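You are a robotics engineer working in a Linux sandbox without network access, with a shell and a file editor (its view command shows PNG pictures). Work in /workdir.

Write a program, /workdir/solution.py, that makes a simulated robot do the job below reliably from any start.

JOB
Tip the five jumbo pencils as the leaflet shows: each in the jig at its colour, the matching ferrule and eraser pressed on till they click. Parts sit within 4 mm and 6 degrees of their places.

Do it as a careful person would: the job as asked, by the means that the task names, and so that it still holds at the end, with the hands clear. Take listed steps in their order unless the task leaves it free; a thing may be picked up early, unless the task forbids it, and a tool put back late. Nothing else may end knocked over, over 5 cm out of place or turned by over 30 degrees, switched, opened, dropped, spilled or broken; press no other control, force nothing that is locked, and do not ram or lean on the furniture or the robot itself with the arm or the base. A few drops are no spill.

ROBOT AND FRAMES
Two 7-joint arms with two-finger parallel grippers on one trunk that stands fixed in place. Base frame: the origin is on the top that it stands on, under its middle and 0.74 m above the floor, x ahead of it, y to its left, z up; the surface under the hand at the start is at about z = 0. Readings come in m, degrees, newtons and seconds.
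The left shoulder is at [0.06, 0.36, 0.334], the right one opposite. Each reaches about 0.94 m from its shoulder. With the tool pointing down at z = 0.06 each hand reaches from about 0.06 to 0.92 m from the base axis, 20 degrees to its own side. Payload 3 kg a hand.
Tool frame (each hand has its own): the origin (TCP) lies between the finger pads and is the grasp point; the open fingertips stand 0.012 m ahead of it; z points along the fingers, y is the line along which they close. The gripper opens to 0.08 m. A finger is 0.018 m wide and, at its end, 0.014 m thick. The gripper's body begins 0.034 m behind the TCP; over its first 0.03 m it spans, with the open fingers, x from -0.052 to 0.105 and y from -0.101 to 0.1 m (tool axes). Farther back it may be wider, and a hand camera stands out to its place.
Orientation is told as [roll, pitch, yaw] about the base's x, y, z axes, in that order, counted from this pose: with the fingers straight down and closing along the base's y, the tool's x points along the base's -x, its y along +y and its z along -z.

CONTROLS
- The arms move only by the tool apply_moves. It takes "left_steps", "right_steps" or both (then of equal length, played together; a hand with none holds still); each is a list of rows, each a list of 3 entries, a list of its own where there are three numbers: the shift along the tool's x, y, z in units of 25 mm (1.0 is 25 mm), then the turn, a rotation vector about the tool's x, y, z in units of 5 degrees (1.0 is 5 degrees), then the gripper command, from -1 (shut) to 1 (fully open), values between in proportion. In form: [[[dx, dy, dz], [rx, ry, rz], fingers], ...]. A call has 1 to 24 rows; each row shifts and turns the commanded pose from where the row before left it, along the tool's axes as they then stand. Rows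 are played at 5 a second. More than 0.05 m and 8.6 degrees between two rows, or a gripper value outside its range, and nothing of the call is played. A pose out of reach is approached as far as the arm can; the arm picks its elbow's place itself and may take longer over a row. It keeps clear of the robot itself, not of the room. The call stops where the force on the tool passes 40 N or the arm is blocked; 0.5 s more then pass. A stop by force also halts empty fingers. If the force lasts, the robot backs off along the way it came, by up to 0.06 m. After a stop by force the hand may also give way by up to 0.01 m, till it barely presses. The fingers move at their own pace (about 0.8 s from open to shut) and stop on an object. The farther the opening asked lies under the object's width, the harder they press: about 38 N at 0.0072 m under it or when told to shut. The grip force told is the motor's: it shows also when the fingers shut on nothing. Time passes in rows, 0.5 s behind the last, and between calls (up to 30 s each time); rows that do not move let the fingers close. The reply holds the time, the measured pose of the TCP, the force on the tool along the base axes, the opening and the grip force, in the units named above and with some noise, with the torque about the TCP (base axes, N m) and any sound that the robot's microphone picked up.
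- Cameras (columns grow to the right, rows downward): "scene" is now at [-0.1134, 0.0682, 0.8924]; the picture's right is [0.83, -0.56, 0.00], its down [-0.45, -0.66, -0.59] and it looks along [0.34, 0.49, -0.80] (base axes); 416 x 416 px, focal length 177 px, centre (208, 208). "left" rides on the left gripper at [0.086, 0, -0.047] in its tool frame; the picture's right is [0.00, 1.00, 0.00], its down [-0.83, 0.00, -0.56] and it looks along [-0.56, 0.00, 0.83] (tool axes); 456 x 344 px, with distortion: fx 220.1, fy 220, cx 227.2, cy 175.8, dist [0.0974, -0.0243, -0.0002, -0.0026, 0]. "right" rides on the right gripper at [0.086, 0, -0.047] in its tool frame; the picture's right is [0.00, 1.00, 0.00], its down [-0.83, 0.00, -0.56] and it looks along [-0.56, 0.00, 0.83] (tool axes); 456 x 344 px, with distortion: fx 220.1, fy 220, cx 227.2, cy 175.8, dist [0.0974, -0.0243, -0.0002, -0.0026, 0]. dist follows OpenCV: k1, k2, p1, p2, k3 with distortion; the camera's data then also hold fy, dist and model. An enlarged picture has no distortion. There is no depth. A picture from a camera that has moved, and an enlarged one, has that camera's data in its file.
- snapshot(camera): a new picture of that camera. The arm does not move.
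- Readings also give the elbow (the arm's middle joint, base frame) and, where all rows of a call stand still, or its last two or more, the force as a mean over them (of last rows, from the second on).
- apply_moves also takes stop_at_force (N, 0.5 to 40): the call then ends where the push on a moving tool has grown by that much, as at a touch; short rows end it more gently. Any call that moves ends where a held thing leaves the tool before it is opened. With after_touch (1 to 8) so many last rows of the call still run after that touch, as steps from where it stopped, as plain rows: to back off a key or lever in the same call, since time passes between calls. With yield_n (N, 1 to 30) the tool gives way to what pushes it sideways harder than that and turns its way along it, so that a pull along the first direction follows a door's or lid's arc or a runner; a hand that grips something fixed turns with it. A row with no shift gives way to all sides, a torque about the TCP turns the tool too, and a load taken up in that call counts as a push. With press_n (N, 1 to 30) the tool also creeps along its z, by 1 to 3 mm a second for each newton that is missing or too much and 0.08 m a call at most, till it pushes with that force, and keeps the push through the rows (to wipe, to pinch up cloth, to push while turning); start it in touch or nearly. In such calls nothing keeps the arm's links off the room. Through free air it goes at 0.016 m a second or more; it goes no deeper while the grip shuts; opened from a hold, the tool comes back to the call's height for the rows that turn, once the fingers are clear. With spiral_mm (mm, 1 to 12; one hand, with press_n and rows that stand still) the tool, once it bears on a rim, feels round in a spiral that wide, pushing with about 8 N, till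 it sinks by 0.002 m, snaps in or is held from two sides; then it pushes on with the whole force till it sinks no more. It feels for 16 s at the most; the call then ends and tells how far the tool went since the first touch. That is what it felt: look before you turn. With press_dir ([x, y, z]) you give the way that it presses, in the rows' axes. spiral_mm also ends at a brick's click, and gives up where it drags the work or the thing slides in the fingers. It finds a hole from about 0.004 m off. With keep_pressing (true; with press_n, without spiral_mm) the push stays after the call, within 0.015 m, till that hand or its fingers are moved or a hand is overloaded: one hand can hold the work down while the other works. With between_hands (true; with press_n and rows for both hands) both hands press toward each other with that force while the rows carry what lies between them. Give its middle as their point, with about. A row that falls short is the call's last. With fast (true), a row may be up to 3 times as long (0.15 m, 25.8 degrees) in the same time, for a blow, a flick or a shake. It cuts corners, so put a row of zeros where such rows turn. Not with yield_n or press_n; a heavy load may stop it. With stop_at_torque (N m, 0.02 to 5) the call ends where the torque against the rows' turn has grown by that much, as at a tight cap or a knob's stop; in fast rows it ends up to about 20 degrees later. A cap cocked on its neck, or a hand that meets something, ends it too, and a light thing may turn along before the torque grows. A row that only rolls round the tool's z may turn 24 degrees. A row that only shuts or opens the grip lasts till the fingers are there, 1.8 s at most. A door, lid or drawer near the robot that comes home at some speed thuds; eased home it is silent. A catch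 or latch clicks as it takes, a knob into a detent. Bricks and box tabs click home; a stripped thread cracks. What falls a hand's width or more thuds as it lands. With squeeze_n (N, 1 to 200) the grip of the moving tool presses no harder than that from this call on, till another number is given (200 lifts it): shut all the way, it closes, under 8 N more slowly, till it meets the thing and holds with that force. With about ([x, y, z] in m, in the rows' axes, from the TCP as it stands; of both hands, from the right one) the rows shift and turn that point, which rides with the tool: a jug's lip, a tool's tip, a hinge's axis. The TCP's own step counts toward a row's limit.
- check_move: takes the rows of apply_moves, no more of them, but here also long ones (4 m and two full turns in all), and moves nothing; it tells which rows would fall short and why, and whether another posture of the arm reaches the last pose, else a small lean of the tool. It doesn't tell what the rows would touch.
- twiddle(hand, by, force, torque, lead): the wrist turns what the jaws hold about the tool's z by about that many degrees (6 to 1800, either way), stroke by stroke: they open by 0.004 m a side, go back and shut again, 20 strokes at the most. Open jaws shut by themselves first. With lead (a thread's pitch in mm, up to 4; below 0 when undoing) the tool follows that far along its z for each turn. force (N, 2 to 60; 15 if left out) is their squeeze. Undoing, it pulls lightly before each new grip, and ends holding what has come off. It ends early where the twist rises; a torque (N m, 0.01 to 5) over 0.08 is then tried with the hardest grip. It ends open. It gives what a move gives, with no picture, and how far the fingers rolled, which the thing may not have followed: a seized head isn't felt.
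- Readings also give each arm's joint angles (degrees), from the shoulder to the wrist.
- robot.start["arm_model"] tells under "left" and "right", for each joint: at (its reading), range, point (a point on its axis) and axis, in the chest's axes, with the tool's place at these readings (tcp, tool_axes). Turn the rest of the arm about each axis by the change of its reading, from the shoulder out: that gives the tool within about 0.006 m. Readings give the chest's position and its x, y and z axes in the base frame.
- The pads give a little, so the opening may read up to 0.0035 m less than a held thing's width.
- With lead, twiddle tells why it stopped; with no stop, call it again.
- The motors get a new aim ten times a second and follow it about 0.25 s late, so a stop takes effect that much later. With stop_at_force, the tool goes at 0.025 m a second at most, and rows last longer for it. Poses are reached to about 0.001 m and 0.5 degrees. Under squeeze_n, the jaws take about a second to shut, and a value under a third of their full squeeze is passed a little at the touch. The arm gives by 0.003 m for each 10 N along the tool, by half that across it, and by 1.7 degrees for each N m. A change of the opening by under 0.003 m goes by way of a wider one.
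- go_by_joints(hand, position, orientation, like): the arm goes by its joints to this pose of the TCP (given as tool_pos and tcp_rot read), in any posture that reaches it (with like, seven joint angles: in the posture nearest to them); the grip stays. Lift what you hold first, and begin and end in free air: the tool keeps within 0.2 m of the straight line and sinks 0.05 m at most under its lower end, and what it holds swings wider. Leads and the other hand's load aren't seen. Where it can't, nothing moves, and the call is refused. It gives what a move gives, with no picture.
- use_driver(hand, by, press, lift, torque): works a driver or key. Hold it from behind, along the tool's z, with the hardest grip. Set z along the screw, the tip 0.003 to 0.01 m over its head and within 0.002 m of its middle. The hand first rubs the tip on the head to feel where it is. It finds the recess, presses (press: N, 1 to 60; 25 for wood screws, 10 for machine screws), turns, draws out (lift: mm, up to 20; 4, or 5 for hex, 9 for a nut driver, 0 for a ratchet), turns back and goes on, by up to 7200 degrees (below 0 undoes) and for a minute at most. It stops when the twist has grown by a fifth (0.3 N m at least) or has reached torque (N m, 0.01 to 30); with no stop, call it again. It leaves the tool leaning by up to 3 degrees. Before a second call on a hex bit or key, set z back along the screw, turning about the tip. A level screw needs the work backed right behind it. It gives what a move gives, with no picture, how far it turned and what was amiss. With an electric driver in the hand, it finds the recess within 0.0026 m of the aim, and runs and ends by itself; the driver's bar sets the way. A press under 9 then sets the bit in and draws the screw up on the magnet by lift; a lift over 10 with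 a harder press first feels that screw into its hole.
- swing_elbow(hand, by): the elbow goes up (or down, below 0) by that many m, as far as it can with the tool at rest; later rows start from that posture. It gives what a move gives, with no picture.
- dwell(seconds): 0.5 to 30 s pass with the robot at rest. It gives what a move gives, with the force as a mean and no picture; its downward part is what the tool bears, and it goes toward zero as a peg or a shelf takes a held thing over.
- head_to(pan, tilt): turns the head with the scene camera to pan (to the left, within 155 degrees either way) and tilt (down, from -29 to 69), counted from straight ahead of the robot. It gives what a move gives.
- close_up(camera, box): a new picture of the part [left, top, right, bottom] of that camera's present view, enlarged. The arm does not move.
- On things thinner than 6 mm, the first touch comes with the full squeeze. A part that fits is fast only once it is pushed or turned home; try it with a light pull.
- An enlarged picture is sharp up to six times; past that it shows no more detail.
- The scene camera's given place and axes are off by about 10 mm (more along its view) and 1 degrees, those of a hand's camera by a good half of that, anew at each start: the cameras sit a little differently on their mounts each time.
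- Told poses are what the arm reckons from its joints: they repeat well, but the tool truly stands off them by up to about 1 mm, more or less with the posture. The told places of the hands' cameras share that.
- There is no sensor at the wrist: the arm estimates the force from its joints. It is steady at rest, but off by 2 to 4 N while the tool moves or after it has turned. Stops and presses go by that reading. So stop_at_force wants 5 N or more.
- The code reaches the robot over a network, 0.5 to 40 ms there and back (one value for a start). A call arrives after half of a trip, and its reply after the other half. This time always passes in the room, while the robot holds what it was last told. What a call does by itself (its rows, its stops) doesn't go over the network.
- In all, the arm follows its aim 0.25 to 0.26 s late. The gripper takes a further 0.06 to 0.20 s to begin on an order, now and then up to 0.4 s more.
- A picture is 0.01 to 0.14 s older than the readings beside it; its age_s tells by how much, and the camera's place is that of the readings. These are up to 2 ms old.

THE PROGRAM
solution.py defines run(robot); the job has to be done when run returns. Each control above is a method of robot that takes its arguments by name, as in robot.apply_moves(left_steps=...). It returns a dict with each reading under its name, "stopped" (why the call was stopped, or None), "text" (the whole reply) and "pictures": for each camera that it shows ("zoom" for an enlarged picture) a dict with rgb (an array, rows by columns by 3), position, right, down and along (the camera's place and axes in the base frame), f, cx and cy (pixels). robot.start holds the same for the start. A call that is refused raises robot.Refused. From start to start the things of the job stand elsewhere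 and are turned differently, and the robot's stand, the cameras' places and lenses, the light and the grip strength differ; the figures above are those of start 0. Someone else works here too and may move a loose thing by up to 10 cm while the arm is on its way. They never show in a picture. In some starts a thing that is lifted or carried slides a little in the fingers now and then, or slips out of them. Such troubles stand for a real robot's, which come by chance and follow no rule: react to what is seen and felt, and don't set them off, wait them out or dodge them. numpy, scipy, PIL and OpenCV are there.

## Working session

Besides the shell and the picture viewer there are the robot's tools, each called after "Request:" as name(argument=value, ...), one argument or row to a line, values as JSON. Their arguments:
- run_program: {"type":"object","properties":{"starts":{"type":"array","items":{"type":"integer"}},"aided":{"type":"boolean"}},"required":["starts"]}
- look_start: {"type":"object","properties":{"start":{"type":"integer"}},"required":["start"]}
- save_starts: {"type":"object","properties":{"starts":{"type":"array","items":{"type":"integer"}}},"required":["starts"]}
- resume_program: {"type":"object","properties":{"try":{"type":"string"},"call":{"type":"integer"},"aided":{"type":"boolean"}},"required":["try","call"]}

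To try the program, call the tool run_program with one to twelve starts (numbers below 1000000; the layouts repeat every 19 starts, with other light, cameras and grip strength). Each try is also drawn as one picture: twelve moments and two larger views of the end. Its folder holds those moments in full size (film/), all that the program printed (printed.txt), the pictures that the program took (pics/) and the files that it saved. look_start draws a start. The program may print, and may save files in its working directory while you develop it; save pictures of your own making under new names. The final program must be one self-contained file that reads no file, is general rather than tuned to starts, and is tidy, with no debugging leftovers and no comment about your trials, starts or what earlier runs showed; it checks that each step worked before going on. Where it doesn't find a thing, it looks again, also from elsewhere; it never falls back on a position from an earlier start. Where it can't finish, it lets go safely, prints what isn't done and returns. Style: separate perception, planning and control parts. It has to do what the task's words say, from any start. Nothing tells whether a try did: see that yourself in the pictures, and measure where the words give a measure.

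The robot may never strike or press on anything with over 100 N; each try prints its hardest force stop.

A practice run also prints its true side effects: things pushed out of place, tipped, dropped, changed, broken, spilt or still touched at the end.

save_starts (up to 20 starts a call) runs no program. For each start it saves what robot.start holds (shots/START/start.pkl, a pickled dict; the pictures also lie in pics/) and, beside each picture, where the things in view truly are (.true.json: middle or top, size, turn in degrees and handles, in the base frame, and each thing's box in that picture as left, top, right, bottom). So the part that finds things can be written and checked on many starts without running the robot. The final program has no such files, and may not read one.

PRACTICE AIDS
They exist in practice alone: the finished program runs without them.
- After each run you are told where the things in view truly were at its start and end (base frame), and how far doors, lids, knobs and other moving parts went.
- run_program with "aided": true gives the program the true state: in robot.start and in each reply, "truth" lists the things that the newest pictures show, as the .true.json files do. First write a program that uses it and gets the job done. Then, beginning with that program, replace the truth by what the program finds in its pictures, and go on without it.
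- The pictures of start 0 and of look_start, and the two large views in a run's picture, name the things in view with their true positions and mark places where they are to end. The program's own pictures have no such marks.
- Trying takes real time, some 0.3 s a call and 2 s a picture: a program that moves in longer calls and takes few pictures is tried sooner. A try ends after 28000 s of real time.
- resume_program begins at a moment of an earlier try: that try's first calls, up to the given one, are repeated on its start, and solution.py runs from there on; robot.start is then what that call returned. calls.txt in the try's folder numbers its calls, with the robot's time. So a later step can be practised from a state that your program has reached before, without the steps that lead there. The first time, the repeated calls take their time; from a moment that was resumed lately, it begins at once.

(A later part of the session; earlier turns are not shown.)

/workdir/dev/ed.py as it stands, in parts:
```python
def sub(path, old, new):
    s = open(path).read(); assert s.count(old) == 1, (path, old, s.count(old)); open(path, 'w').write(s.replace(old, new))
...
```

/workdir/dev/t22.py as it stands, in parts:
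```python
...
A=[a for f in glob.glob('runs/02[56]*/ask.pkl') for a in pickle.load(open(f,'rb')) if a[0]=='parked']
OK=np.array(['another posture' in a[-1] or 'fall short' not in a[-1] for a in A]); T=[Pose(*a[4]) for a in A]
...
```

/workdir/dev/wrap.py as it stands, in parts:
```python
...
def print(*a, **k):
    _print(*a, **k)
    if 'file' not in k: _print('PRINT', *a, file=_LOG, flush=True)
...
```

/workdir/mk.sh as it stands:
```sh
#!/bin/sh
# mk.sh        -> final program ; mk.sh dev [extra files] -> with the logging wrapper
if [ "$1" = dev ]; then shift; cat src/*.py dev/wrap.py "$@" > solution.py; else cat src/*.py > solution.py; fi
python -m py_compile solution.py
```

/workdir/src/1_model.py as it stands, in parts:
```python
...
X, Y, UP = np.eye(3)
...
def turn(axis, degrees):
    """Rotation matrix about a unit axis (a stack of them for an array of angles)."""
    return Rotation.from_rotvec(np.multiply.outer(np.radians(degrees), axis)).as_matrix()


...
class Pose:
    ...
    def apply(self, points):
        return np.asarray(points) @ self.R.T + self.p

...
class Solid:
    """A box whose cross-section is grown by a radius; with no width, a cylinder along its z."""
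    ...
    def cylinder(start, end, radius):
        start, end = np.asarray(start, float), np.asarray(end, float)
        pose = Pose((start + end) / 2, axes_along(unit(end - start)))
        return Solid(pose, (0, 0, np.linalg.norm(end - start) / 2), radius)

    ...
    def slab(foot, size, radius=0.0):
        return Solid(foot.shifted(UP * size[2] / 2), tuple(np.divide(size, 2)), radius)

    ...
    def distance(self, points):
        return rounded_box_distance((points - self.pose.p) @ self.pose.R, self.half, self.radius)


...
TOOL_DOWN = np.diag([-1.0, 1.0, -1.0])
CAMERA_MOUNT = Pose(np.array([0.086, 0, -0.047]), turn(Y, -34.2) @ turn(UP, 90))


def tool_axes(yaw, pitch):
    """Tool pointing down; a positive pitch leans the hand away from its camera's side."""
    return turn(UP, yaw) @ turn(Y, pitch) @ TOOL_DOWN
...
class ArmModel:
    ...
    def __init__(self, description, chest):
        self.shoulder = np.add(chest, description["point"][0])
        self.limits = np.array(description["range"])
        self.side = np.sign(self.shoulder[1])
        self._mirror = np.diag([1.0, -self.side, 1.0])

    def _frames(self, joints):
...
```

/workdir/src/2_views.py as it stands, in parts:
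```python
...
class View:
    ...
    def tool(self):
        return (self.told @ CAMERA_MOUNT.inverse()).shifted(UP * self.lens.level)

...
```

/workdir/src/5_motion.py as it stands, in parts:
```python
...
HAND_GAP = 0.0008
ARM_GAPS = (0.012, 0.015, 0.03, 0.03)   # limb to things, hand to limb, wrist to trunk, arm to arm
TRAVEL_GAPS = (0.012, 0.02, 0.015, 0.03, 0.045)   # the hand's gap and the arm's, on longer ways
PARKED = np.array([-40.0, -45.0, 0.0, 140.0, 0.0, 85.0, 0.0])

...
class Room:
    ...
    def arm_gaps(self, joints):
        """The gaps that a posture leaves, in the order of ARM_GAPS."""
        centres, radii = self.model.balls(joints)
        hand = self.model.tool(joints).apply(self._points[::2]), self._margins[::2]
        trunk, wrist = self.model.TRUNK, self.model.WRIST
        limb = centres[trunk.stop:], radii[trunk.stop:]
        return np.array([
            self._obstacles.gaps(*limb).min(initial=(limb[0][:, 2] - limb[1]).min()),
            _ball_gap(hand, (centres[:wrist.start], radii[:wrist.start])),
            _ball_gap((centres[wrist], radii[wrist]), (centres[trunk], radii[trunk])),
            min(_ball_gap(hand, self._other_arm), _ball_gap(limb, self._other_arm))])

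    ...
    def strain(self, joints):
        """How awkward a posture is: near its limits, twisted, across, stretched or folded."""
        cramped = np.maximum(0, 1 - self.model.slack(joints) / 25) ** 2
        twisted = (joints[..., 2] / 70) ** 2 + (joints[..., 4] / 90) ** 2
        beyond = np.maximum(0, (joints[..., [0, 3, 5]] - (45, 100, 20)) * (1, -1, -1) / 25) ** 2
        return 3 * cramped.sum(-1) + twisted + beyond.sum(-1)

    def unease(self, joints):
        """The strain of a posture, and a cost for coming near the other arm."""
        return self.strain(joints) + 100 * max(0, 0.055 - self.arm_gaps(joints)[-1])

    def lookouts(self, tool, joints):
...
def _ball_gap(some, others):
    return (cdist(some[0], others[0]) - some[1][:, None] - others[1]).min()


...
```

```bash
cd /workdir && cat src/7_control.py src/8_job.py
```

```text
# ======================================================================================
# Control: one arm with its gripper and its camera
# ======================================================================================

class Arm:
    ROW_SHIFT = 0.025
    ROW_TURN = 5.0
    ROWS_PER_CALL = 24

    def __init__(self, robot, side, readings):
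        self.side = side
        self.model = ArmModel(readings["arm_model"][side], readings["chest position"])
        self.lens = Lens()
        self.load = None
        self.clicked = False
        self.hover = None           # the pose in free air from which the hand has gone down
        self._robot = robot
        self._readings = readings   # shared by both arms
        self._camera = readings["pictures"][side]
        self._fingers = 1.0
        self._offsets = []          # of the tool's place as the pictures tell it from its reading

    def _reading(self, name):
        return np.array(self._readings[f"{self.side}_{name}"], float)

    @property
    def tool(self):
        turned = Rotation.from_euler("xyz", self._reading("tcp_rot"), degrees=True)
        offset = np.median(self._offsets or [np.zeros(3)], axis=0) + UP * self.lens.level
        return Pose(self._reading("tool_pos") + offset, turned.as_matrix() @ TOOL_DOWN)

    @property
    def load_pose(self):
        return self.tool @ self.load.grip

    @property
    def joints(self):
        return self._reading("joint angles")

    @property
    def opening(self):
        return float(self._reading("opening"))

    def holds(self, kind, grip):
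        """Whether the opening is that of such a part in that grip."""
        widest = np.hypot(2 * kind.radius, kind.length * is_askew(grip))
        return 2 * kind.radius - 0.005 < self.opening < widest + 0.002

    def has_load(self):
        return self.load is not None and self.holds(self.load.part.kind, self.load.grip)

    def _command(self, control, **arguments):
        try:
            reply = control(**arguments)
        except self._robot.Refused as refusal:
            raise Mishap(f"the {self.side} arm refused: {refusal}") from refusal
        self._readings.update(reply)
        self.clicked |= any(sound in str(reply.get("heard")) for sound in ("snap", "click"))
        return reply

    def _row(self, shift=(0, 0, 0), twist=(0, 0, 0)):
        return [np.divide(shift, self.ROW_SHIFT).tolist(), np.divide(twist, self.ROW_TURN).tolist(),
                self._fingers]

    def _rows_to(self, goal, step):
        start = self.tool
        shift = goal.p - start.p
        twist = Rotation.from_matrix(start.R.T @ goal.R).as_rotvec()
        count = 1 + int(max(np.linalg.norm(shift) / step,
                            np.degrees(np.linalg.norm(twist)) / self.ROW_TURN))
        count = min(count, self.ROWS_PER_CALL - 1)
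        axes = start.R @ Rotation.from_rotvec(np.outer(np.arange(count) / count, twist)).as_matrix()
        return [self._row(shift @ now / count, np.degrees(twist) / count) for now in axes]

    def _play(self, rows, **options):
        return self._command(self._robot.apply_moves, **{f"{self.side}_steps": rows}, **options)

    def _check(self, reply):
        if reply["stopped"]:
            raise Mishap(f"the {self.side} arm stopped: {reply['stopped']}")

    def _go(self, rows, **options):
        self._check(self._play(rows + [self._row()], **options))

    def follow(self, postures):
        """Go by the joints through these postures."""
        self.hover = None
        for joints in postures:
            tool = self.model.tool(joints)
            angles = Rotation.from_matrix(tool.R @ TOOL_DOWN).as_euler("xyz", degrees=True)
            try:
                reply = self._command(self._robot.go_by_joints, hand=self.side,
                                      position=tool.p.tolist(), orientation=angles.tolist(),
                                      like=joints.tolist())
            except Mishap:
                self._trace(joints)
            else:
                self._check(reply)
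        self._go([])
        self.hover = self.tool

    def _trace(self, goal):
        """Lead the tool, step by step, along the way that it would take by the joints."""
        count = 2 + int(joint_distance(self.joints, goal) / 6)
        for joints in np.linspace(self.joints, goal, count)[1:]:
            self.glide(self.model.tool(joints))
            astray = self.model.balls(self.joints)[0] - self.model.balls(joints)[0]
            if np.linalg.norm(astray[self.model.WRIST], axis=1).max() > 0.04:
                raise Mishap(f"the {self.side} arm strays from its way")

    def can_reach(self, goal):
        reply = self._robot.check_move(**{f"{self.side}_steps": self._rows_to(goal, 0.02)})
        return "fall short" not in reply["text"]

    def glide(self, goal, step=0.02, **options):
        """Go straight to a pose."""
        self._go(self._rows_to(goal, step), **options)
        if np.linalg.norm(self.tool.p - goal.p) > 0.006:
            raise Mishap(f"the {self.side} arm fell short")

    def head_for(self, goal):
        """Go straight to a pose, or as near to it as the arm gets."""
        self._go(self._rows_to(goal, 0.02))

    def edge(self, shift):
        """Shift slowly without turning; a touch on the way is a mishap."""
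        self.glide(self.tool.shifted(shift), step=0.003, stop_at_force=9)

    def lift(self):
        """Go gently straight up, out of a hole or away from a part."""
        self._play(self._rows_to(self.tool.shifted(UP * PLUMB_RISE), 0.005), stop_at_force=20)

    def lower(self, depth, aside=(0, 0, 0)):
        """Shift aside, then go down slowly until something is touched, by that depth at most."""
        down = self._rows_to(self.tool.shifted(-UP * depth), 0.0015)
        self._play([self._row(aside @ self.tool.R)] + down, stop_at_force=7)

    def press(self, force, **options):
        """Press straight down with a set force."""
        down = (-UP @ self.tool.R).tolist()
        self._play([self._row()] * 12, press_n=force, press_dir=down, **options)

    def set_fingers(self, opening):
        fingers = float(2 * opening / FULL_OPENING - 1)
        if fingers != self._fingers:
            self._fingers = fingers
            self._play([self._row()] * 4)

    def picture(self, box=(0, 0, 1, 1)):
        """An enlarged picture; the box is given in fractions of the camera's view."""
        height, width = self._camera["rgb"].shape[:2]
        box = np.multiply(box, (width, height, width, height)).tolist()
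        shot = self._robot.close_up(camera=self.side, box=box)["pictures"]["zoom"]
        axes = Rotation.from_matrix(np.column_stack([shot["right"], shot["down"], shot["along"]]))
        told = Pose(np.array(shot["position"]), axes.as_matrix())
        self._offsets.append((told @ CAMERA_MOUNT.inverse()).p - self._reading("tool_pos"))
        return View(np.asarray(shot["rgb"], np.uint8), shot["f"],
                    np.array([shot["cx"], shot["cy"]]) - 0.5, told, self.lens, self.opening)

    def picture_of(self, points, border):
        """An enlarged picture of these points and a border around them."""
        local = (self.tool @ CAMERA_MOUNT @ self.lens.correction).inverse().apply(points)
        scale = self._camera["f"] / np.maximum(local[:, 2:], 0.03)
        pixels = local[:, :2] * scale + (self._camera["cx"], self._camera["cy"])
        low, high = (pixels - border * scale).min(0), (pixels + border * scale).max(0)
        size = np.array(self._camera["rgb"].shape[1::-1])
        half = np.clip(((high - low) / size).max(), 1 / 6, 1) / 2
        middle = np.clip((low + high) / 2 / size, half, 1 - half)
        return self.picture(np.r_[middle - half, middle + half].clip(0, 1))

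    def panorama(self):
        """The camera's whole view, three times as sharp as a single picture."""
        wide = self.picture()
        if self.lens.gains is None:
            self.lens.gains = grey_balance(wide.rgb)
        edges = ((0, 0.35), (0.32, 0.68), (0.65, 1))
        tiles = [self.picture((left, top, right, bottom))
                 for left, right in edges for top, bottom in edges]
        return stitch(wide, tiles, 3)


# ======================================================================================
# The job
# ======================================================================================

TRIES = 6              # setbacks after which a part is given up
TENON_OPENING = 0.01   # below this, the fingers hold a pencil by its bare end
NUDGES = (0, 0, 0.0015, -0.0015, 0.003, -0.003)   # of the aim at a seat, from attempt to attempt


class Job:
    def __init__(self, robot):
        readings = dict(robot.start)
        self.arms = [Arm(robot, side, readings) for side in ("left", "right")]
        self.bench = Bench([Part(kind, colour) for kind in KINDS for colour in COLOURS])
        self.jigs = {}      # the jig's pose as each calibrated arm reckons it
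        self.done = set()   # the parts that have been fitted and then seen in their seats
        self.setbacks = Counter()
        self.planner = Planner(self.bench, {arm.side: arm.model for arm in self.arms})

    # --- Getting about

    def other(self, arm):
        return next(a for a in self.arms if a is not arm)

    def nearer_arm(self, across):
        return self.arms[int(across < 0)]

    def travel(self, arm, joints, keep_out=()):
        """Park the other arm and bring this one to a posture."""
        for mover, goal in ((self.other(arm), PARKED), (arm, joints)):
            if mover is arm or joint_distance(mover.joints, goal) > 12:
                still = self.other(mover)
                room = Room(mover.model, self.bench.solids() + list(keep_out),
                            still.model.balls(still.joints), mover.opening, mover.load)
                mover.follow(room.route(mover.joints, goal))

    def visit(self, arm, postures, keep_out=()):
        """Yields at each of these postures that the arm gets to."""
        for joints in postures:
            try:
                self.travel(arm, joints, keep_out)
            except Mishap as mishap:
                print(f"Leaving out a viewpoint: {mishap}")
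            else:
                yield

    def withdraw(self, arm):
        """Open a hand that holds nothing, and raise it to where it came down from."""
        if not arm.has_load():
            arm.load = None
            arm.set_fingers(APPROACH_OPENING)
        if arm.hover is not None and arm.hover.p[2] - arm.tool.p[2] > 0.02:
            arm.lift()
            arm.head_for(arm.hover)

    # --- Getting to know the bench

    def look_down(self, ahead, across, keep_out=(), arm=None):
        """A view of the bench around a point, in a list; an empty one if it is out of reach."""
        arm = arm or self.nearer_arm(across)
        arm.set_fingers(FULL_OPENING)
        room = self.planner.room(arm.side, self.bench.solids() + list(keep_out), FULL_OPENING)
        joints = room.posture(station(ahead, across))
        if joints is None:
            return []
        return [arm.panorama() for _ in self.visit(arm, [joints], keep_out)]

    def survey(self, keep_out=(), wider=0.0):
        stations = zip(itertools.cycle((0.25, 0.42)), np.arange(0.35 + wider, -0.5 - wider, -0.1))
        return [view for ahead, aside in stations
                for view in self.look_down(ahead, self.bench.jig.p[1] + aside, keep_out)]

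    def get_ready(self):
        """Raise the hands, find the jig, calibrate the cameras and find everything else."""
        for arm in self.arms:
            arm.head_for(arm.tool.shifted(UP * (0.40 - arm.tool.p[2])))
            out = arm.tool.p - arm.model.shoulder
            bearing = np.clip(np.degrees(np.arctan2(out[1], out[0])), -30, 30)
            arm.head_for(Pose(arm.model.shoulder + turn(UP, bearing) @ (0.37, 0, 0.07), arm.tool.R))
        unknown = [Solid.slab(Pose(X), (3, 3, 0.28))]
        for spot in itertools.product((0.3, 0.4), (0.15, -0.15, 0.45, -0.45, 0.3, 0, -0.3)):
            self.bench.jig = find_jig(self.look_down(*spot, unknown))
            if self.bench.jig:
                break
        else:
            raise Mishap("the jig was not found")
        views = self.survey(unknown)
        for arm in self.arms[::-1]:
            own = [view for view in views if view.lens is arm.lens]
            self.calibrate(arm, own + self.look_down(0.3, arm.model.side * 0.1, unknown, arm))
        self.bench.jig = self.jigs[self.nearer_arm(self.bench.jig.p[1])]
        read_bench(views, self.bench)

    def calibrate(self, arm, views):
        jig = self.bench.jig
        unknown = [Solid.slab(Pose(X), (3, 3, 0.16)),
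                   Solid.slab(Pose(X * (jig.p[0] + 0.6)), (1, 3, 0.27))]
        labels = jig.apply([jig_point(colour, LABEL_OFFSET) for colour in COLOURS])
        room = self.planner.room(arm.side, self.bench.solids() + unknown, FULL_OPENING)
        postures = calibration_postures(room, labels.mean(0))
        close_views = [arm.picture_of(labels, 0.04) for _ in self.visit(arm, postures, unknown)]
        self.travel(arm, PARKED, unknown)
        self.jigs[arm] = calibrate(arm.lens, views + close_views, views, jig)

    def look_again(self, wider=0.0):
        """Empty the hands and survey the bench afresh; gives the parts seen in their seats."""
        self.empty_hands()
        return read_bench(self.survey(wider=wider), self.bench)

    # --- Keeping an eye on a part

    def watch(self, arm, part, views):
        """Look at a part where it ought to be, if that is in view, and correct its pose."""
        if part.fitted or part.stacked:
            leeway = MATE
        else:
            leeway = LYING if not part.upright else LEANING if part.kind is PENCIL else STANDING
        spine = np.linspace(part.at(max(0, part.span[0])), part.ends[1], 5)
        view = arm.picture_of(spine, 0.025)
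        if view.sees(spine).mean() < 0.5:
            return
        if fit_rod([view], part.kind, part.colour, part.pose, leeway, part.span).match < 0.18:
            raise Mishap(f"the {part} is not where it was")
        views.append(view)
        seen = fit_rod(views, part.kind, part.colour, part.pose, leeway, part.span)
        part.pose = self.bench.rested(part.kind, seen.pose)

    def pinpoint(self, arm, part, views):
        """Watch a part under the hand from both sides, where there is room for that."""
        room = self.planner.room(arm.side, self.bench.solids(), arm.opening, arm.load)
        for lookout in room.lookouts(arm.tool, arm.joints):
            arm.head_for(lookout)
            self.watch(arm, part, views)

    def watch_load(self, arm):
        """Check that the load is still there, and correct how it sits in the fingers."""
        part, grip = arm.load.part, arm.load.grip
        if not arm.has_load():
            raise Mishap(f"the {part} slipped out")
        if part.kind is PENCIL and arm.opening < TENON_OPENING and arm.load_pose.R[2, 2] > UPRIGHT:
            grip = grip @ Pose(UP * (np.linalg.norm(grip.p) - PENCIL.length - 0.008))
        view = arm.picture_of((arm.tool @ grip).apply(np.outer((0, part.kind.bare), UP)), 0.02)
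        seen = fit_rod([view], part.kind, part.colour, view.tool @ grip, HELD, (-1, part.kind.bare))
        if seen.match > 0.5:
            grip = between_pads(replace(part, pose=seen.pose), view.tool, arm.opening, grip)
        arm.load.grip = grip

    # --- Handling a part

    def hover(self, arm, descent):
        self.planner.shunned.append(descent.tool)
        self.travel(arm, descent.hover)
        if not arm.can_reach(descent.tool.shifted(UP * PLUMB_RISE)):
            raise Mishap(f"the {arm.side} arm does not reach down")

    def rise(self, arm):
        """Go back up from a descent that has served its purpose."""
        arm.head_for(arm.hover)
        self.planner.shunned.pop()

    def pick(self, arm, part, grip, descent):
        arm.set_fingers(opening_for(grip))
        self.hover(arm, descent)
        room, views = self.planner.room(arm.side, self.bench.solids([part]), arm.opening), []
        for look in (self.watch, self.pinpoint):
            look(arm, part, views)
            goal = tool_on(part.poses, grip, descent.tool)
            if room.hand_gap(goal) < min(0, room.hand_gap(descent.tool)) - 0.002:
                raise Mishap(f"there is no room to grip the {part}")
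            arm.glide(goal.shifted(UP * PLUMB_RISE))
        arm.edge(goal.p - arm.tool.p)
        arm.set_fingers(0)
        if not arm.holds(part.kind, grip):
            raise Mishap(f"the fingers missed the {part}")
        arm.load = Load(part, between_pads(part, arm.tool, arm.opening, grip))
        part.note(arm.load_pose)
        part.pose = None
        arm.lift()
        self.rise(arm)
        self.watch_load(arm)

    def carry(self, arm, goals):
        """Bring the load over the best of these goals; gives the tool's pose for that goal."""
        room = self.planner.room(arm.side, self.bench.solids(), opening_for(arm.load.grip))
        descent = best_descent(room, goals, arm.load.grip)
        if descent is None:
            raise Mishap(f"there is no room to put the {arm.load.part} down")
        self.hover(arm, descent)
        return descent.tool

    def let_go(self, arm, pose):
        """Leave the load at that pose, and see that it stays."""
        load, arm.load = arm.load, None
        load.part.pose = pose
        arm.set_fingers(opening_for(load.grip))
        arm.lift()
        self.watch(arm, load.part, [])

    def line_up(self, arm, nudge):
        """Bring the foot of the load just over its hole or its mate."""
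        part, kind = arm.load.part, arm.load.part.kind
        seat = Pose(self.jigs[arm].apply(jig_point(part.colour, height=kind.seat)))
        goal = self.carry(arm, [seat])
        above = UP * (kind.entry + PLUMB_RISE)
        arm.glide(goal.shifted(above))
        for mate in self.bench.stack(part)[-1:]:
            mate.pose = seat.shifted(UP * (mate.kind.seat - kind.seat))
            self.pinpoint(arm, mate, [])
            seat = Pose(mate.ends[1] - UP * kind.entry)
        self.watch_load(arm)
        goal = tool_on([seat], arm.load.grip, goal)
        arm.glide(goal.shifted(above))
        aim = seat.p + nudge * np.cross(goal.R[:, 1], UP)
        arm.edge(aim + UP * (kind.entry + 0.005) - arm.load_pose.p)
        return seat, aim

    def is_home(self, arm, seat):
        """A tip has to be right home; a pencil, which may have slid, has to be in its hole."""
        if not arm.has_load():
            raise Mishap(f"the {arm.load.part} slipped out")
        short = arm.load_pose.p[2] - seat.p[2]
        return arm.clicked or -0.0045 < short < arm.load.part.kind.entry - 0.0035

    def thumb(self, arm, part):
        """Press on the top of a tip with the shut fingers."""
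        arm.set_fingers(0)
        edges = arm.tool.apply([(x, 0, FINGERTIP) for x in (-0.008, 0.008)])
        arm.edge(part.ends[1] + UP * 0.005 - edges[edges[:, 2].argmin()])
        arm.lower(0.008)
        if not arm.clicked:
            arm.press(15)
        arm.lift()

    def mount(self, arm, nudge):
        """Put the load in its seat, and press a tip till it clicks.

        A tip that goes right home and stays silent is the wrong way up; it is left there, loose.
        """
        part = arm.load.part
        seat, aim = self.line_up(arm, nudge)
        arm.clicked = False
        rest = aim - arm.load_pose.p
        arm.lower(0.001 - rest[2], aside=rest * (1, 1, 0))
        if not self.is_home(arm, seat):
            arm.press(8, spiral_mm=4)
        if not self.is_home(arm, seat):
            raise Mishap(f"the {part} did not go home")
        if not arm.clicked and part.kind is not PENCIL:
            arm.press(9)
        part.fitted = arm.clicked or part.kind is PENCIL
        self.let_go(arm, seat)
        if not part.fitted:
            self.thumb(arm, part)
            part.fitted, part.sense = arm.clicked, 1 if arm.clicked else -1
        self.rise(arm)

    def set_down(self, arm, places):
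        goal = self.carry(arm, [place.shifted(UP * 0.004) for place in places])
        place = goal @ arm.load.grip
        self.watch_load(arm)
        arm.glide(tool_on([place], arm.load.grip, goal).shifted(UP * PLUMB_RISE))
        rest = 0 if place.R[2, 2] > UPRIGHT else arm.load.part.kind.radius
        arm.lower(arm.load_pose.p[2] - rest + 0.001)
        self.let_go(arm, arm.load_pose)
        self.rise(arm)

    def persist(self, arm, step, variants):
        """Try a step in each of its variants till it works, as long as the hand has its load."""
        for variant in variants[:-1]:
            try:
                return step(arm, variant)
            except Mishap as mishap:
                self.withdraw(arm)
                if arm.load is None:
                    raise
                print(f"Trying again: {mishap}")
        return step(arm, variants[-1])

    def empty_hands(self):
        for arm in self.arms:
            self.withdraw(arm)
        for arm in self.arms:
            if arm.load is not None:
                places = [place for lying in (False, True)
                          for place in self.planner.places(arm.load.part, lying)]
                self.persist(arm, self.set_down, [[place.shifted(UP * slack) for place in places]
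                                                  for slack in (0, 0.005, 0.01)])

    # --- The steps of the leaflet

    def carry_out(self, move):
        arm = next(arm for arm in self.arms if arm.side == move.side)
        self.pick(arm, move.part, move.grip, move.descent)
        if move.places:
            self.set_down(arm, move.places)
        else:
            self.persist(arm, self.mount, NUDGES)

    def assemble(self):
        """Fit all pencils, then all ferrules, then all erasers; after a setback, look afresh."""
        setbacks, stale = self.setbacks, False
        while ready := [part for part in self.bench.ready_parts() if setbacks[part] < TRIES]:
            due = sorted((p for p in ready if p.kind is ready[0].kind), key=lambda p: setbacks[p])
            part, move = due[0], None
            try:
                if stale:
                    self.look_again(wider=0.07 * setbacks[part] if part.pose is None else 0)
                    stale = False
                    continue
                found = [p for p in due if p.pose is not None]
                if not found:
                    raise Mishap(f"the {part} has not been found")
                move = self.planner.next_move(found)
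                part = move.part
                self.carry_out(move)
            except Mishap as mishap:
                print(f"Setback: {mishap}")
                setbacks[part] += 1 if move else 2
                stale = True

    def work(self):
        try:
            self.get_ready()
        except Mishap as mishap:
            print(f"Starting over: {mishap}")
            self.get_ready()
        for _ in range(2):
            if len(self.done) < len(self.bench.parts):
                self.assemble()
                self.done = {part for part in self.look_again() if part.fitted}

    def stand_back(self):
        """Let go of anything that is still held, and park both arms."""
        self.empty_hands()
        self.travel(min(self.arms, key=lambda arm: joint_distance(arm.joints, PARKED)), PARKED)


def run(robot):
    job = Job(robot)
    for step in (job.work, job.stand_back):
        try:
            step()
        except Mishap as mishap:
            print(f"Cannot go on: {mishap}")
    undone = [str(part) for part in job.bench.parts if part not in job.done]
    if undone:
        print("Not fitted, or not seen in place:", ", ".join(undone))
    else:
        print("All five pencils stand in the jig with their ferrules and erasers clicked on.")
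```

```bash
cd /workdir && cat dev/t22.py dev/t8.py dev/ed.py dev/wrap.py dev/miss.py dev/drop.py dev/ev.py; ls runs | tail -30
```

```text
exec(open('dev/t9.py').read().split("if __name__")[0])
import re
A=[a for f in glob.glob('runs/02[56]*/ask.pkl') for a in pickle.load(open(f,'rb')) if a[0]=='parked']
OK=np.array(['another posture' in a[-1] or 'fall short' not in a[-1] for a in A]); T=[Pose(*a[4]) for a in A]
pts,mg=hand_points(0.026); nf=(mg==0).sum(); W=np.array([t.apply(pts) for t in T]); 
mast=np.array([abs(t.p[1])<0.13 for t in T]); own=np.array([(a[1]=='left')==(t.p[1]>0) for a,t in zip(A,T)])
exec(open('dev/ld.py').read())
import os
Bench.loose_parts=lambda s:[p for p in s.parts if p.pose is not None and not p.fitted]
st=pickle.load(open(glob.glob('shots/*/start.pkl')[0],'rb'))
M={s:ArmModel(st['arm_model'][s],st['chest position']) for s in('left','right')}
def yp(t):
    e=Rotation.from_matrix(t.R@TOOL_DOWN).as_euler('xyz',degrees=True); return '%d/%d'%(round(e[2]),round(e[1]))
def pl(m): return best_descent(P.room(m.side,b.solids([m.part]),opening_for(m.grip)),m.places,m.grip).tool@m.grip
for s in sys.argv[1:]:
    if s.isdigit():
        f='dev/bench%s.pkl'%s
        if not os.path.exists(f):
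            V,b=load14(int(s)); t=time.time(); read_bench(V,b); print(s,round(time.time()-t),score(b,LAY[int(s)%19]))
            sol=lambda S:[(s.pose.p,s.pose.R,s.half,s.radius) for s in S]; pr=lambda p:p and (p.p,p.R)
            pickle.dump(dict(jig=pr(b.jig),parts=[(pr(p.pose),p.fitted) for p in b.parts],leaflets=sol(b.leaflets),trays=sol(b.trays),clutter=sol(b.clutter)),open(f,'wb'))
    else: f=s
    b=load_bench(f); P=Planner(b,M); out=[]; t0=time.time()
    for p in b.loose_parts(): p.sense=-int(p.stacked)
    while b.loose_parts():
        L=b.loose_parts(); due=[p for p in L if p.kind is L[0].kind]
        try: m=P.next_move(due)
        except Mishap as e: out.append('FAIL '+str(e)); m=None; p=due[0]
        else:
            p=m.part; out.append('%s%s:%s %s %.1f%s'%(p.colour[0],p.kind.name[0],m.side[0].upper(),yp(m.descent.tool),m.cost,'' if not m.places else '->ASIDE%s%s'%(pl(m).p[:2].round(2),'askew'*bool(is_askew(m.grip)))))
        if m and m.places: p.pose=pl(m)
        elif m and not p.upright and not p.sense and p.kind is not PENCIL: p.pose=b.seat(p); p.sense=-1
        else: p.pose=b.seat(p); p.fitted=True
    print(s,'%ds'%(time.time()-t0),', '.join(out),flush=True)
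def sub(path, old, new):
    s = open(path).read(); assert s.count(old) == 1, (path, old, s.count(old)); open(path, 'w').write(s.replace(old, new))
def between(path, a, b, new):
    s = open(path).read(); i = s.index(a); j = s.index(b, i) if b else len(s); open(path, 'w').write(s[:i] + new + s[j:])
import glob
M,V,R,B,O,G,C,J=sorted(glob.glob('/workdir/src/*.py'))


# ---- development wrapper (not part of the final program) ----
import pickle, time, traceback, sys
_LOG = open('o.txt', 'w'); _DUMP = []; _TRUTH = {}; _STATE = {}; _LAST = {}
def say(*a):
    print(*[np.round(x, 4).tolist() if isinstance(x, (np.ndarray, float)) else x for x in a], file=_LOG, flush=True)
def dump(v, tag, **more):
    _DUMP.append(dict(png=cv2.imencode('.png', v.rgb)[1], f=v.f, centre=v.centre, told=(v.told.p, v.told.R), opening=v.opening,
                      side=_LAST.get('camera'), gains=v.lens.gains, corr=(v.lens.correction.p, v.lens.correction.R), level=v.lens.level, tag=tag, call=_LAST.get('n'),
                      truth=_LAST.get('truth'), st=dict(_STATE), **more))
class _Proxy:
    def __init__(s, r): s._r = r; s.start = r.start; s.Refused = r.Refused; _LAST['n'] = 0
    def __getattr__(s, name):
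        fn = getattr(s._r, name)
        def call(**kw):
            _LAST['n'] += 1
            try: rep = fn(**kw)
            except s._r.Refused as e:
                say('   #%d' % _LAST['n'], name, 'REFUSED', e, kw if name != 'apply_moves' else ''); raise
            if name == 'close_up':
                tr = rep.get('truth'); _LAST['camera'] = kw['camera']
                _LAST['truth'] = tr['things'] if isinstance(tr, dict) else tr
            elif name == 'check_move':
                if 'every row' not in rep['text']: say('   check', rep['text'][:300])
            else:
                _STATE.update({k: v for k, v in rep.items() if k not in ('pictures', 'truth', 'text')})
                h = kw.get('hand') or ('left' if 'left_steps' in kw else 'right')
                extra = [l for l in rep['text'].split('\n') if l.split(':')[0] not in s.start and 'joints allow' not in l and 'mean force' not in l]
                opts = {k: v for k, v in kw.items() if k in ('stop_at_force', 'press_n', 'spiral_mm')}
                if 'like' in kw: opts = dict(dq=round(float(np.abs(np.subtract(kw['like'], rep[h + '_joint angles'])).max()), 1))
                say('   #%d' % _LAST['n'], name[:2], h[0], rep['time'], rep[h + '_tool_pos'], rep[h + '_tcp_rot'], 'q', [round(x) for x in rep[h + '_joint angles']], 'F', rep[h + '_force'], rep[h + '_opening'], opts or '', rep['stopped'] or '', extra or '')
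            return rep
        return call
_TN = {'pencil': 'jumbo pencil', 'ferrule': 'ferrule', 'eraser': 'eraser plug'}
_print = print
def print(*a, **k):
    _print(*a, **k)
    if 'file' not in k: _print('PRINT', *a, file=_LOG, flush=True)
def _pr(p): return None if p is None else (p.p, p.R)
def _truth_err(kind, pose, axes):
    T = [t for t in _LAST.get('truth') or [] if t['name'] == _TN[kind.name]]
    if not T: return ''
    m = pose.apply(UP * kind.length / 2); t = min(T, key=lambda t: np.linalg.norm(t['centre'] - m))
    side = axes[:, 1]; e = (m - t['centre']) @ np.column_stack([np.cross(UP, side), side, UP])
    return 'err %s tilt %.1f/%s' % (np.round(e * 1000, 1).tolist(), angle_between(pose.R[:, 2], UP), t.get('tilt'))
_fit_rod = fit_rod
def fit_rod(views, kind, colour, guess, leeway, span=(-1, 1)):
    s = _fit_rod(views, kind, colour, guess, leeway, span)
    if views[-1].size[0] < 1000:
        v = views[-1]
        if not hasattr(v, 'n'):
            v.n = len(_DUMP); dump(v, 'held' if leeway is HELD else 'look', kind=kind.name, colour=colour, guess=_pr(guess), fit=_pr(s.pose), span=span)
        d = (s.pose.apply(UP * np.clip(span, 0, kind.length).mean()) - guess.apply(UP * np.clip(span, 0, kind.length).mean())) @ v.tool.R
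        say('  fit v%d n%d' % (v.n, len(views)), colour, kind.name, 'HELD' if leeway is HELD else '', 'match %.2f' % s.match, 'moved', np.round(d * 1000, 1), _truth_err(kind, s.pose, v.tool.R), '| guess', _truth_err(kind, guess, v.tool.R))
    return s
_read_bench = read_bench
def read_bench(views, bench):
    for v in views: dump(v, 'survey')
    out = _read_bench(views, bench)
    sol = lambda S: [(s.pose.p, s.pose.R, s.half, s.radius) for s in S]
    _LAST['nb'] = _LAST.get('nb', 0) + 1
    pickle.dump(dict(jig=_pr(bench.jig), parts=[(_pr(p.pose), p.fitted) for p in bench.parts], leaflets=sol(bench.leaflets), trays=sol(bench.trays), clutter=sol(bench.clutter)), open('bench%d.pkl' % _LAST['nb'], 'wb'))
    say('BENCH', '; '.join('%s%s %s%s' % (p.colour[0], p.kind.name[0], 'MISSING' if p.pose is None else np.round(p.middle, 3).tolist(), '' if p.pose is None or p.upright else 'L') for p in bench.parts), 'seated', len(out))
    return out
def _traced(name, fn):
    def call(self, *a, **k):
        say('>', name, *[getattr(x, 'side', x) for x in a if isinstance(x, (Arm, Part))], 'cpu', round(time.process_time()))
        try: return fn(self, *a, **k)
        except Mishap as m:
            if not hasattr(m, 'said'): m.said = say('!! MISHAP in', name, m)
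            raise
    return call
for _n in ('pick', 'mount', 'set_down', 'look_again', 'calibrate', 'survey', 'stand_back'):
    if hasattr(Job, _n): setattr(Job, _n, _traced(_n, getattr(Job, _n)))
_next_move = Planner.next_move
def _nm(self, due):
    t = time.process_time(); m = _next_move(self, due)
    say('PLAN', m.part, m.side, 'cost %.1f' % m.cost, 'place', m.places and m.places[0].p, 'askew' * bool(is_askew(m.grip)), 'cpu %.1f' % (time.process_time() - t))
    return m
Planner.next_move = _nm
_glide = Arm.glide
def _gl(self, goal, step=0.02, **o):
    before = self.tool.p; _glide(self, goal, step, **o)
    if step < 0.01: say('   edge off', np.round((self.tool.p - goal.p) * 1000, 1), 'was', np.round((before - goal.p) * 1000, 1))
Arm.glide = _gl
_real_run = run
def run(robot):
    t0 = time.time()
    try: _real_run(_Proxy(robot))
    except Exception:
        say(traceback.format_exc()); print('CRASH', traceback.format_exc()[-300:])
    finally:
        say('END real', round(time.time() - t0), 'cpu', round(time.process_time()), 'sim', _STATE.get('time'))
        pickle.dump(_DUMP, open('views.pkl', 'wb'))
_look_again = Job.look_again
def _la(self, wider=0.0):
    _LAST['looks'] = _LAST.get('looks', 0) + 1
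    if _LAST['looks'] > 8 or max(self.setbacks.values(), default=0) > 3: raise RuntimeError('dev abort')
    return _look_again(self, wider)
Job.look_again = _la


# ---- practice only: aim badly on purpose, to exercise the search for the seat
_line_up = Job.line_up; _MS = {'r': np.random.default_rng(), 'seen': set()}
def _lu(self, arm, nudge):
    seat, aim = _line_up(self, arm, nudge)
    if arm.load.part not in _MS['seen'] and _MS['r'].random() < 0.6:
        e = turn(UP, _MS['r'].uniform(0, 360)) @ X * _MS['r'].uniform(0.0018, 0.0035); aim = aim + e
        say('MISS', arm.load.part, np.round(e * 1000, 1), 'pitch', round(angle_between(arm.tool.R[:, 2], -UP)))
    _MS['seen'].add(arm.load.part)
    return seat, aim
Job.line_up = _lu

# ---- practice only: let things fall on purpose, to exercise the recovery
_carry = Job.carry; _DR = {}
def _c(self, arm, goals):
    if not _DR:
        r = _DR['r'] = np.random.default_rng(int(arm._camera['rgb'].sum())); _DR['n'] = Counter()
        _DR['at'] = {('pencil', int(r.integers(1, 6))), (str(r.choice(['ferrule', 'eraser'])), int(r.integers(2, 6)))}
    k = arm.load.part.kind.name; _DR['n'][k] += 1
    if (k, _DR['n'][k]) in _DR['at']:
        room = self.planner.room(arm.side, self.bench.solids(), arm.opening, arm.load)
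        d = best_descent(self.planner.room(arm.side, self.bench.solids()), goals, arm.load.grip)
        route = [arm.joints] + room.route(arm.joints, d.hover); t = float(np.clip(_DR['r'].uniform(-0.2, 1.1), 0, 0.999)) * (len(route) - 1); i = int(t)
        arm.follow(route[1:i + 1] + [route[i] + (t - i) * (route[i + 1] - route[i])])
        print('DROP', arm.load.part, arm.tool.p.round(2)); arm.set_fingers(0.02); arm.set_fingers(0); self.watch_load(arm)
    return _carry(self, arm, goals)
Job.carry = _c
import sys,re
for r in sys.argv[1:]:
    out=[]; n=0; last=None
    for i,l in enumerate(open('runs/%s/o.txt'%r),1):
        m=re.match(r'\s+#(\d+)',l)
        if m: n=m.group(1)
        t=None
        if l.startswith('PLAN'):
            w=l.split(); t='%s%s:%s%s%s'%(w[1][0],w[2][0],w[3][0].upper(),w[5],'' if w[7]=='None' else '>aside')
        elif l.startswith('PRINT'): t='{L%d %s}'%(i,re.sub('the |Setback: |arm |; nothing moved','',l[6:].strip())[:42])
        elif l.startswith('END'): t=l.strip()
        if t:
            k=re.sub(r'L\d+ ','',t)
            if 'no way to grip' in k and any(k[1:] in o for o in out[-3:]): continue
            out.append(t)
    print(r,' '.join(out[:70]),out[-1] if len(out)>70 else '')
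021_start40
021_start43
021_start46
021_start51
022_start57
022_start58
022_start59
022_start60
022_start62
022_start70
023_start63
023_start64
023_start66
023_start67
023_start68
023_start69
024_start63
024_start64
024_start66
024_start67
024_start68
024_start69
024_start71
024_start73
024_start74
024_start75
025_start74
026_start14
026_start16
026_start3
```

```bash
cd /workdir && ./mk.sh && cat > /tmp/a.py <<'E'
exec(open('dev/t22.py').read())
HB=np.array([(0,0.08,-0.055,0.041),(0,-0.08,-0.055,0.041),(-0.008,0,-0.06,0.063),(0.084,0,-0.068,0.041)])
print(len(A),OK.mean(),A[0][:4])
for h in (0.14,0.16,0.18):
    S=[Solid.slab(Pose(np.array([0.06-0.045,s*0.36,0])),(0.112,0.02,h),0.072) for s in (1,-1)]+[Solid.cylinder((0.06,s*.36,0),(0.06,s*.36,0.3),0.065) for s in (1,-1)]
    g=np.array([min((s.distance(t.apply(HB[:,:3]))-HB[:,3]).min() for s in S) for t in T])*1000
    sel=~mast
    print(h,'wrong',((g>0)!=OK)[sel].mean(), [(lo,int(((g>=lo)&(g<hi)&sel).sum()),round(OK[(g>=lo)&(g<hi)&sel].mean(),2)) for lo,hi in zip((-99,-15,-10,-5,-2,0,2,5,10,20),(-15,-10,-5,-2,0,2,5,10,20,999))])
E
python /tmp/a.py 2>&1 | tail; cat dev/t9.py | head -40
```

```text
1389 0.7300215982721382 ('parked', 'left', (0, 0), 0)
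0.14 wrong 0.07692307692307693 [(-99, 138, np.float64(0.0)), (-15, 50, np.float64(0.02)), (-10, 105, np.float64(0.11)), (-5, 54, np.float64(0.31)), (-2, 32, np.float64(0.38)), (0, 35, np.float64(0.66)), (2, 71, np.float64(0.89)), (5, 97, np.float64(0.97)), (10, 149, np.float64(0.97)), (20, 296, np.float64(0.97))]
0.16 wrong 0.0798442064264849 [(-99, 141, np.float64(0.01)), (-15, 53, np.float64(0.02)), (-10, 104, np.float64(0.12)), (-5, 52, np.float64(0.33)), (-2, 32, np.float64(0.38)), (0, 36, np.float64(0.64)), (2, 70, np.float64(0.89)), (5, 99, np.float64(0.96)), (10, 150, np.float64(0.97)), (20, 290, np.float64(0.97))]
0.18 wrong 0.0798442064264849 [(-99, 143, np.float64(0.01)), (-15, 53, np.float64(0.04)), (-10, 105, np.float64(0.11)), (-5, 53, np.float64(0.36)), (-2, 32, np.float64(0.38)), (0, 35, np.float64(0.63)), (2, 70, np.float64(0.89)), (5, 98, np.float64(0.97)), (10, 155, np.float64(0.97)), (20, 283, np.float64(0.98))]
exec(open('dev/ld.py').read())
st=pickle.load(open(glob.glob('shots/*/start.pkl')[0],'rb'))
M={s:ArmModel(st['arm_model'][s],st['chest position']) for s in('left','right')}
def why(b,p,n=8):
    P=Planner(b,M)
    names=['mast']*3+['wall']*4+['jig']*2+['leaf']*len(b.leaflets)+['tray']*len(b.trays)+['clutter']*len(b.clutter)+[str(q) for q in b.parts if q.pose is not None and q is not p]
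    S=b.solids([p])
    print(p.middle.round(4),p.axis.round(2),'near:',[(n,round(float(s.distance(p.middle)),3),round(float(s.top),3)) for n,s in zip(names,S) if s.distance(p.middle)<0.06])
    o=[]
    for g in grips(p,False):
        for t in tools_around(p.poses[:1],g):
            if t.R[2,2]>0: continue
            pts,mg=hand_points(round(opening_for(g),3)); W=t.apply(pts); D=np.array([s.distance(W)-mg for s in S]+[W[:,2]-mg]); k,i=np.unravel_index(D.argmin(),D.shape)
            o.append((D[k,i],(names+['floor'])[k],pts[i].round(3),t,g))
    for d,nm,pt,t,g in sorted(o,key=lambda x:-x[0])[:n]:
        print('  %s %.1f'%(nm,d*1000),pt,Rotation.from_matrix(t.R@TOOL_DOWN).as_euler('xyz',degrees=True).round(),''.join(s[0].upper() for s in M if P.room(s,S,opening_for(g)).posture(t) is not None))
if __name__=='__main__':
  for a in sys.argv[1:]:
    r,n,name=a.split(':'); b=load_bench('runs/%s/bench%s.pkl'%(r,n) if r else 'dev/bench%s.pkl'%n)
    why(b,next(p for p in b.parts if p.colour[0]+p.kind.name[0]==name))
```

```bash
cd /workdir && cat > /tmp/e.py <<'E'
exec(open('dev/ed.py').read())
sub(M,'''CAMERA_MOUNT = Pose(np.array([0.086, 0, -0.047]), turn(Y, -34.2) @ turn(UP, 90))
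''','''CAMERA_MOUNT = Pose(np.array([0.086, 0, -0.047]), turn(Y, -34.2) @ turn(UP, 90))
# The robot's own guard keeps these balls (x, y, z, radius) round the hand off the arms' feet.
GUARDED = np.array([(0, 0.08, -0.055, 0.041), (0, -0.08, -0.055, 0.041),
                    (-0.008, 0, -0.06, 0.063), (0.084, 0, -0.068, 0.041)])
''')
sub(M,'''        self._mirror = np.diag([1.0, -self.side, 1.0])
''','''        self.feet = [Solid.slab(Pose(self.shoulder * (1, side, 0) - X * 0.045),
                                (0.112, 0.02, 0.14), 0.072) for side in (1, -1)]
        self._mirror = np.diag([1.0, -self.side, 1.0])
''')
sub(O,'''ARM_GAPS = (0.012, 0.015, 0.03, 0.03)   # limb to things, hand to limb, wrist to trunk, arm to arm
TRAVEL_GAPS = (0.012, 0.02, 0.015, 0.03, 0.045)   # the hand's gap and the arm's, on longer ways
''','''# Limb to things, hand to limb, wrist to trunk, hand to the arms' feet, arm to arm:
ARM_GAPS = (0.012, 0.015, 0.03, -0.008, 0.03)
TRAVEL_GAPS = (0.012, 0.02, 0.015, 0.03, 0.008, 0.045)   # the hand's and these, on longer ways
''')
sub(O,'''        hand = self.model.tool(joints).apply(self._points[::2]), self._margins[::2]
''','''        tool = self.model.tool(joints)
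        hand = tool.apply(self._points[::2]), self._margins[::2]
''')
sub(O,'''            min(_ball_gap(hand, self._other_arm), _ball''','''            min((foot.distance(tool.apply(GUARDED[:, :3])) - GUARDED[:, 3]).min()
                for foot in self.model.feet),
            min(_ball_gap(hand, self._other_arm), _ball''')
sub(O,'''        """The strain of a posture, and a cost for coming near the other arm."""
        return self.strain(joints) + 100 * max(0, 0.055 - self.arm_gaps(joints)[-1])
''','''        """The strain of a posture, and a cost for coming near the arms' feet or the other arm."""
        lacking = np.maximum(0, (0.004, 0.055) - self.arm_gaps(joints)[-2:])
        return self.strain(joints) + lacking @ (1000, 100)
''')
E
python /tmp/e.py && ./mk.sh && (python dev/t8.py runs/024_start74/bench1.pkl 21 32 & python dev/t8.py runs/024_start73/bench1.pkl 68 64; wait)
```

```text
runs/024_start73/bench1.pkl 67s bf:L -140/-25 6.0->ASIDE[0.44 0.35], rp:R 170/-12 0.9, yp:L -90/48 5.2, gp:R 150/0 0.6, bp:L -90/48 5.3, pp:R 140/-25 1.8, rf:L -130/25 4.8, yf:L 40/0 2.3, gf:L 160/-12 1.9, bf:L 0/12 1.5, pf:L 160/12 3.9, re:L 170/-12 2.6, ye:R 70/38 4.7, ge:L -120/-12 3.2, be:L 160/0 2.0, pe:R 100/12 2.4
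68 60s bf:L -90/-25 6.4->ASIDE[0.38 0.48], rp:R 180/-12 0.8, yp:R 150/-25 3.3, gp:R 120/-12 0.6, bp:R 150/0 1.0, pp:R -30/12 0.9, rf:L 40/25 3.2, yf:R 0/-12 3.6, gf:L 90/-12 4.3, bf:L 40/12 1.8, pf:L 0/-12 2.1, re:R 40/38 4.7, ye:L 20/0 2.3, ge:R -30/0 1.8, be:L -90/-12 1.7, pe:R 170/-25 3.1
64 94s gf:R 150/-25 4.5->ASIDE[0.46 0.07], rf:L 170/0 13.3->ASIDE[0.44 0.77], yf:L -10/0 1.6->ASIDE[0.32 0.77], ge:L 180/-12 16.7->ASIDE[0.38 0.81], rp:L 10/25 3.1, yp:L 110/48 4.3, gp:L 40/38 2.7, bp:L 40/25 4.3, pp:L 10/25 2.3, rf:L 20/25 3.2, yf:L -30/25 4.4, gf:R 170/-25 4.0, bf:R 100/-12 5.8, pf:R 140/-12 5.6, re:L -140/25 3.7, ye:L -60/38 4.8, ge:L -30/38 4.0, be:R 90/-25 5.4, pe:R 150/-25 2.6
runs/024_start74/bench1.pkl 230s bf:R 90/54 9.2->ASIDE[ 0.46 -0.33], rp:L 170/-12 0.9, yp:R 160/0 0.9, gp:L 0/12 0.6, bp:R 170/12 1.0, pp:L 150/-25 1.0, rf:R 50/38 5.4, yf:L 20/-12 3.1, gf:L -110/-12 3.7, bf:R 70/12 1.8, pf:L -110/0 5.3, re:L -140/12 4.2, ge:L -120/0 2.3, be:L -130/12 2.2, pe:L -90/12 2.5, FAIL there is no way to grip the yellow eraser
21 83s bf:L -90/-25 5.6->ASIDE[0.4  0.48], re:L 170/0 1.4->ASIDE[0.42 0.4 ], pe:R 170/0 0.7->ASIDE[ 0.46 -0.24], rp:R 150/-12 1.0, gp:R 10/12 0.5, bp:R 140/-12 1.8, pp:R 20/12 1.0, yp:L -30/54 5.7, rf:L -130/-12 3.3, yf:R 180/-12 2.3, gf:L -130/0 5.5, bf:L -150/-12 1.9, pf:L -20/-12 3.7, re:L -110/-25 2.1, ye:R -30/0 2.4, ge:R 60/48 5.9, be:R 180/-25 4.1, pe:R 130/-12 1.9
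32 52s gf:L -67/0 4.2->ASIDE[0.37 0.5 ], rp:R 170/-12 2.5, yp:R 100/-25 3.9, gp:R 140/-12 0.8, bp:L -70/48 4.8, pp:R 150/-25 2.1, rf:R 50/38 6.2, yf:L -70/12 3.4, gf:L 30/48 3.7, gf:L 120/-63 9.9->ASIDE[0.39 0.5 ], gf:L 30/48 3.7, bf:L 100/0 2.9, pf:L 0/0 2.4, re:R 110/-25 2.6, ye:L -90/-25 5.5, ge:L 90/-12 6.4, be:L 150/-12 1.8, pe:L -140/12 2.2
```

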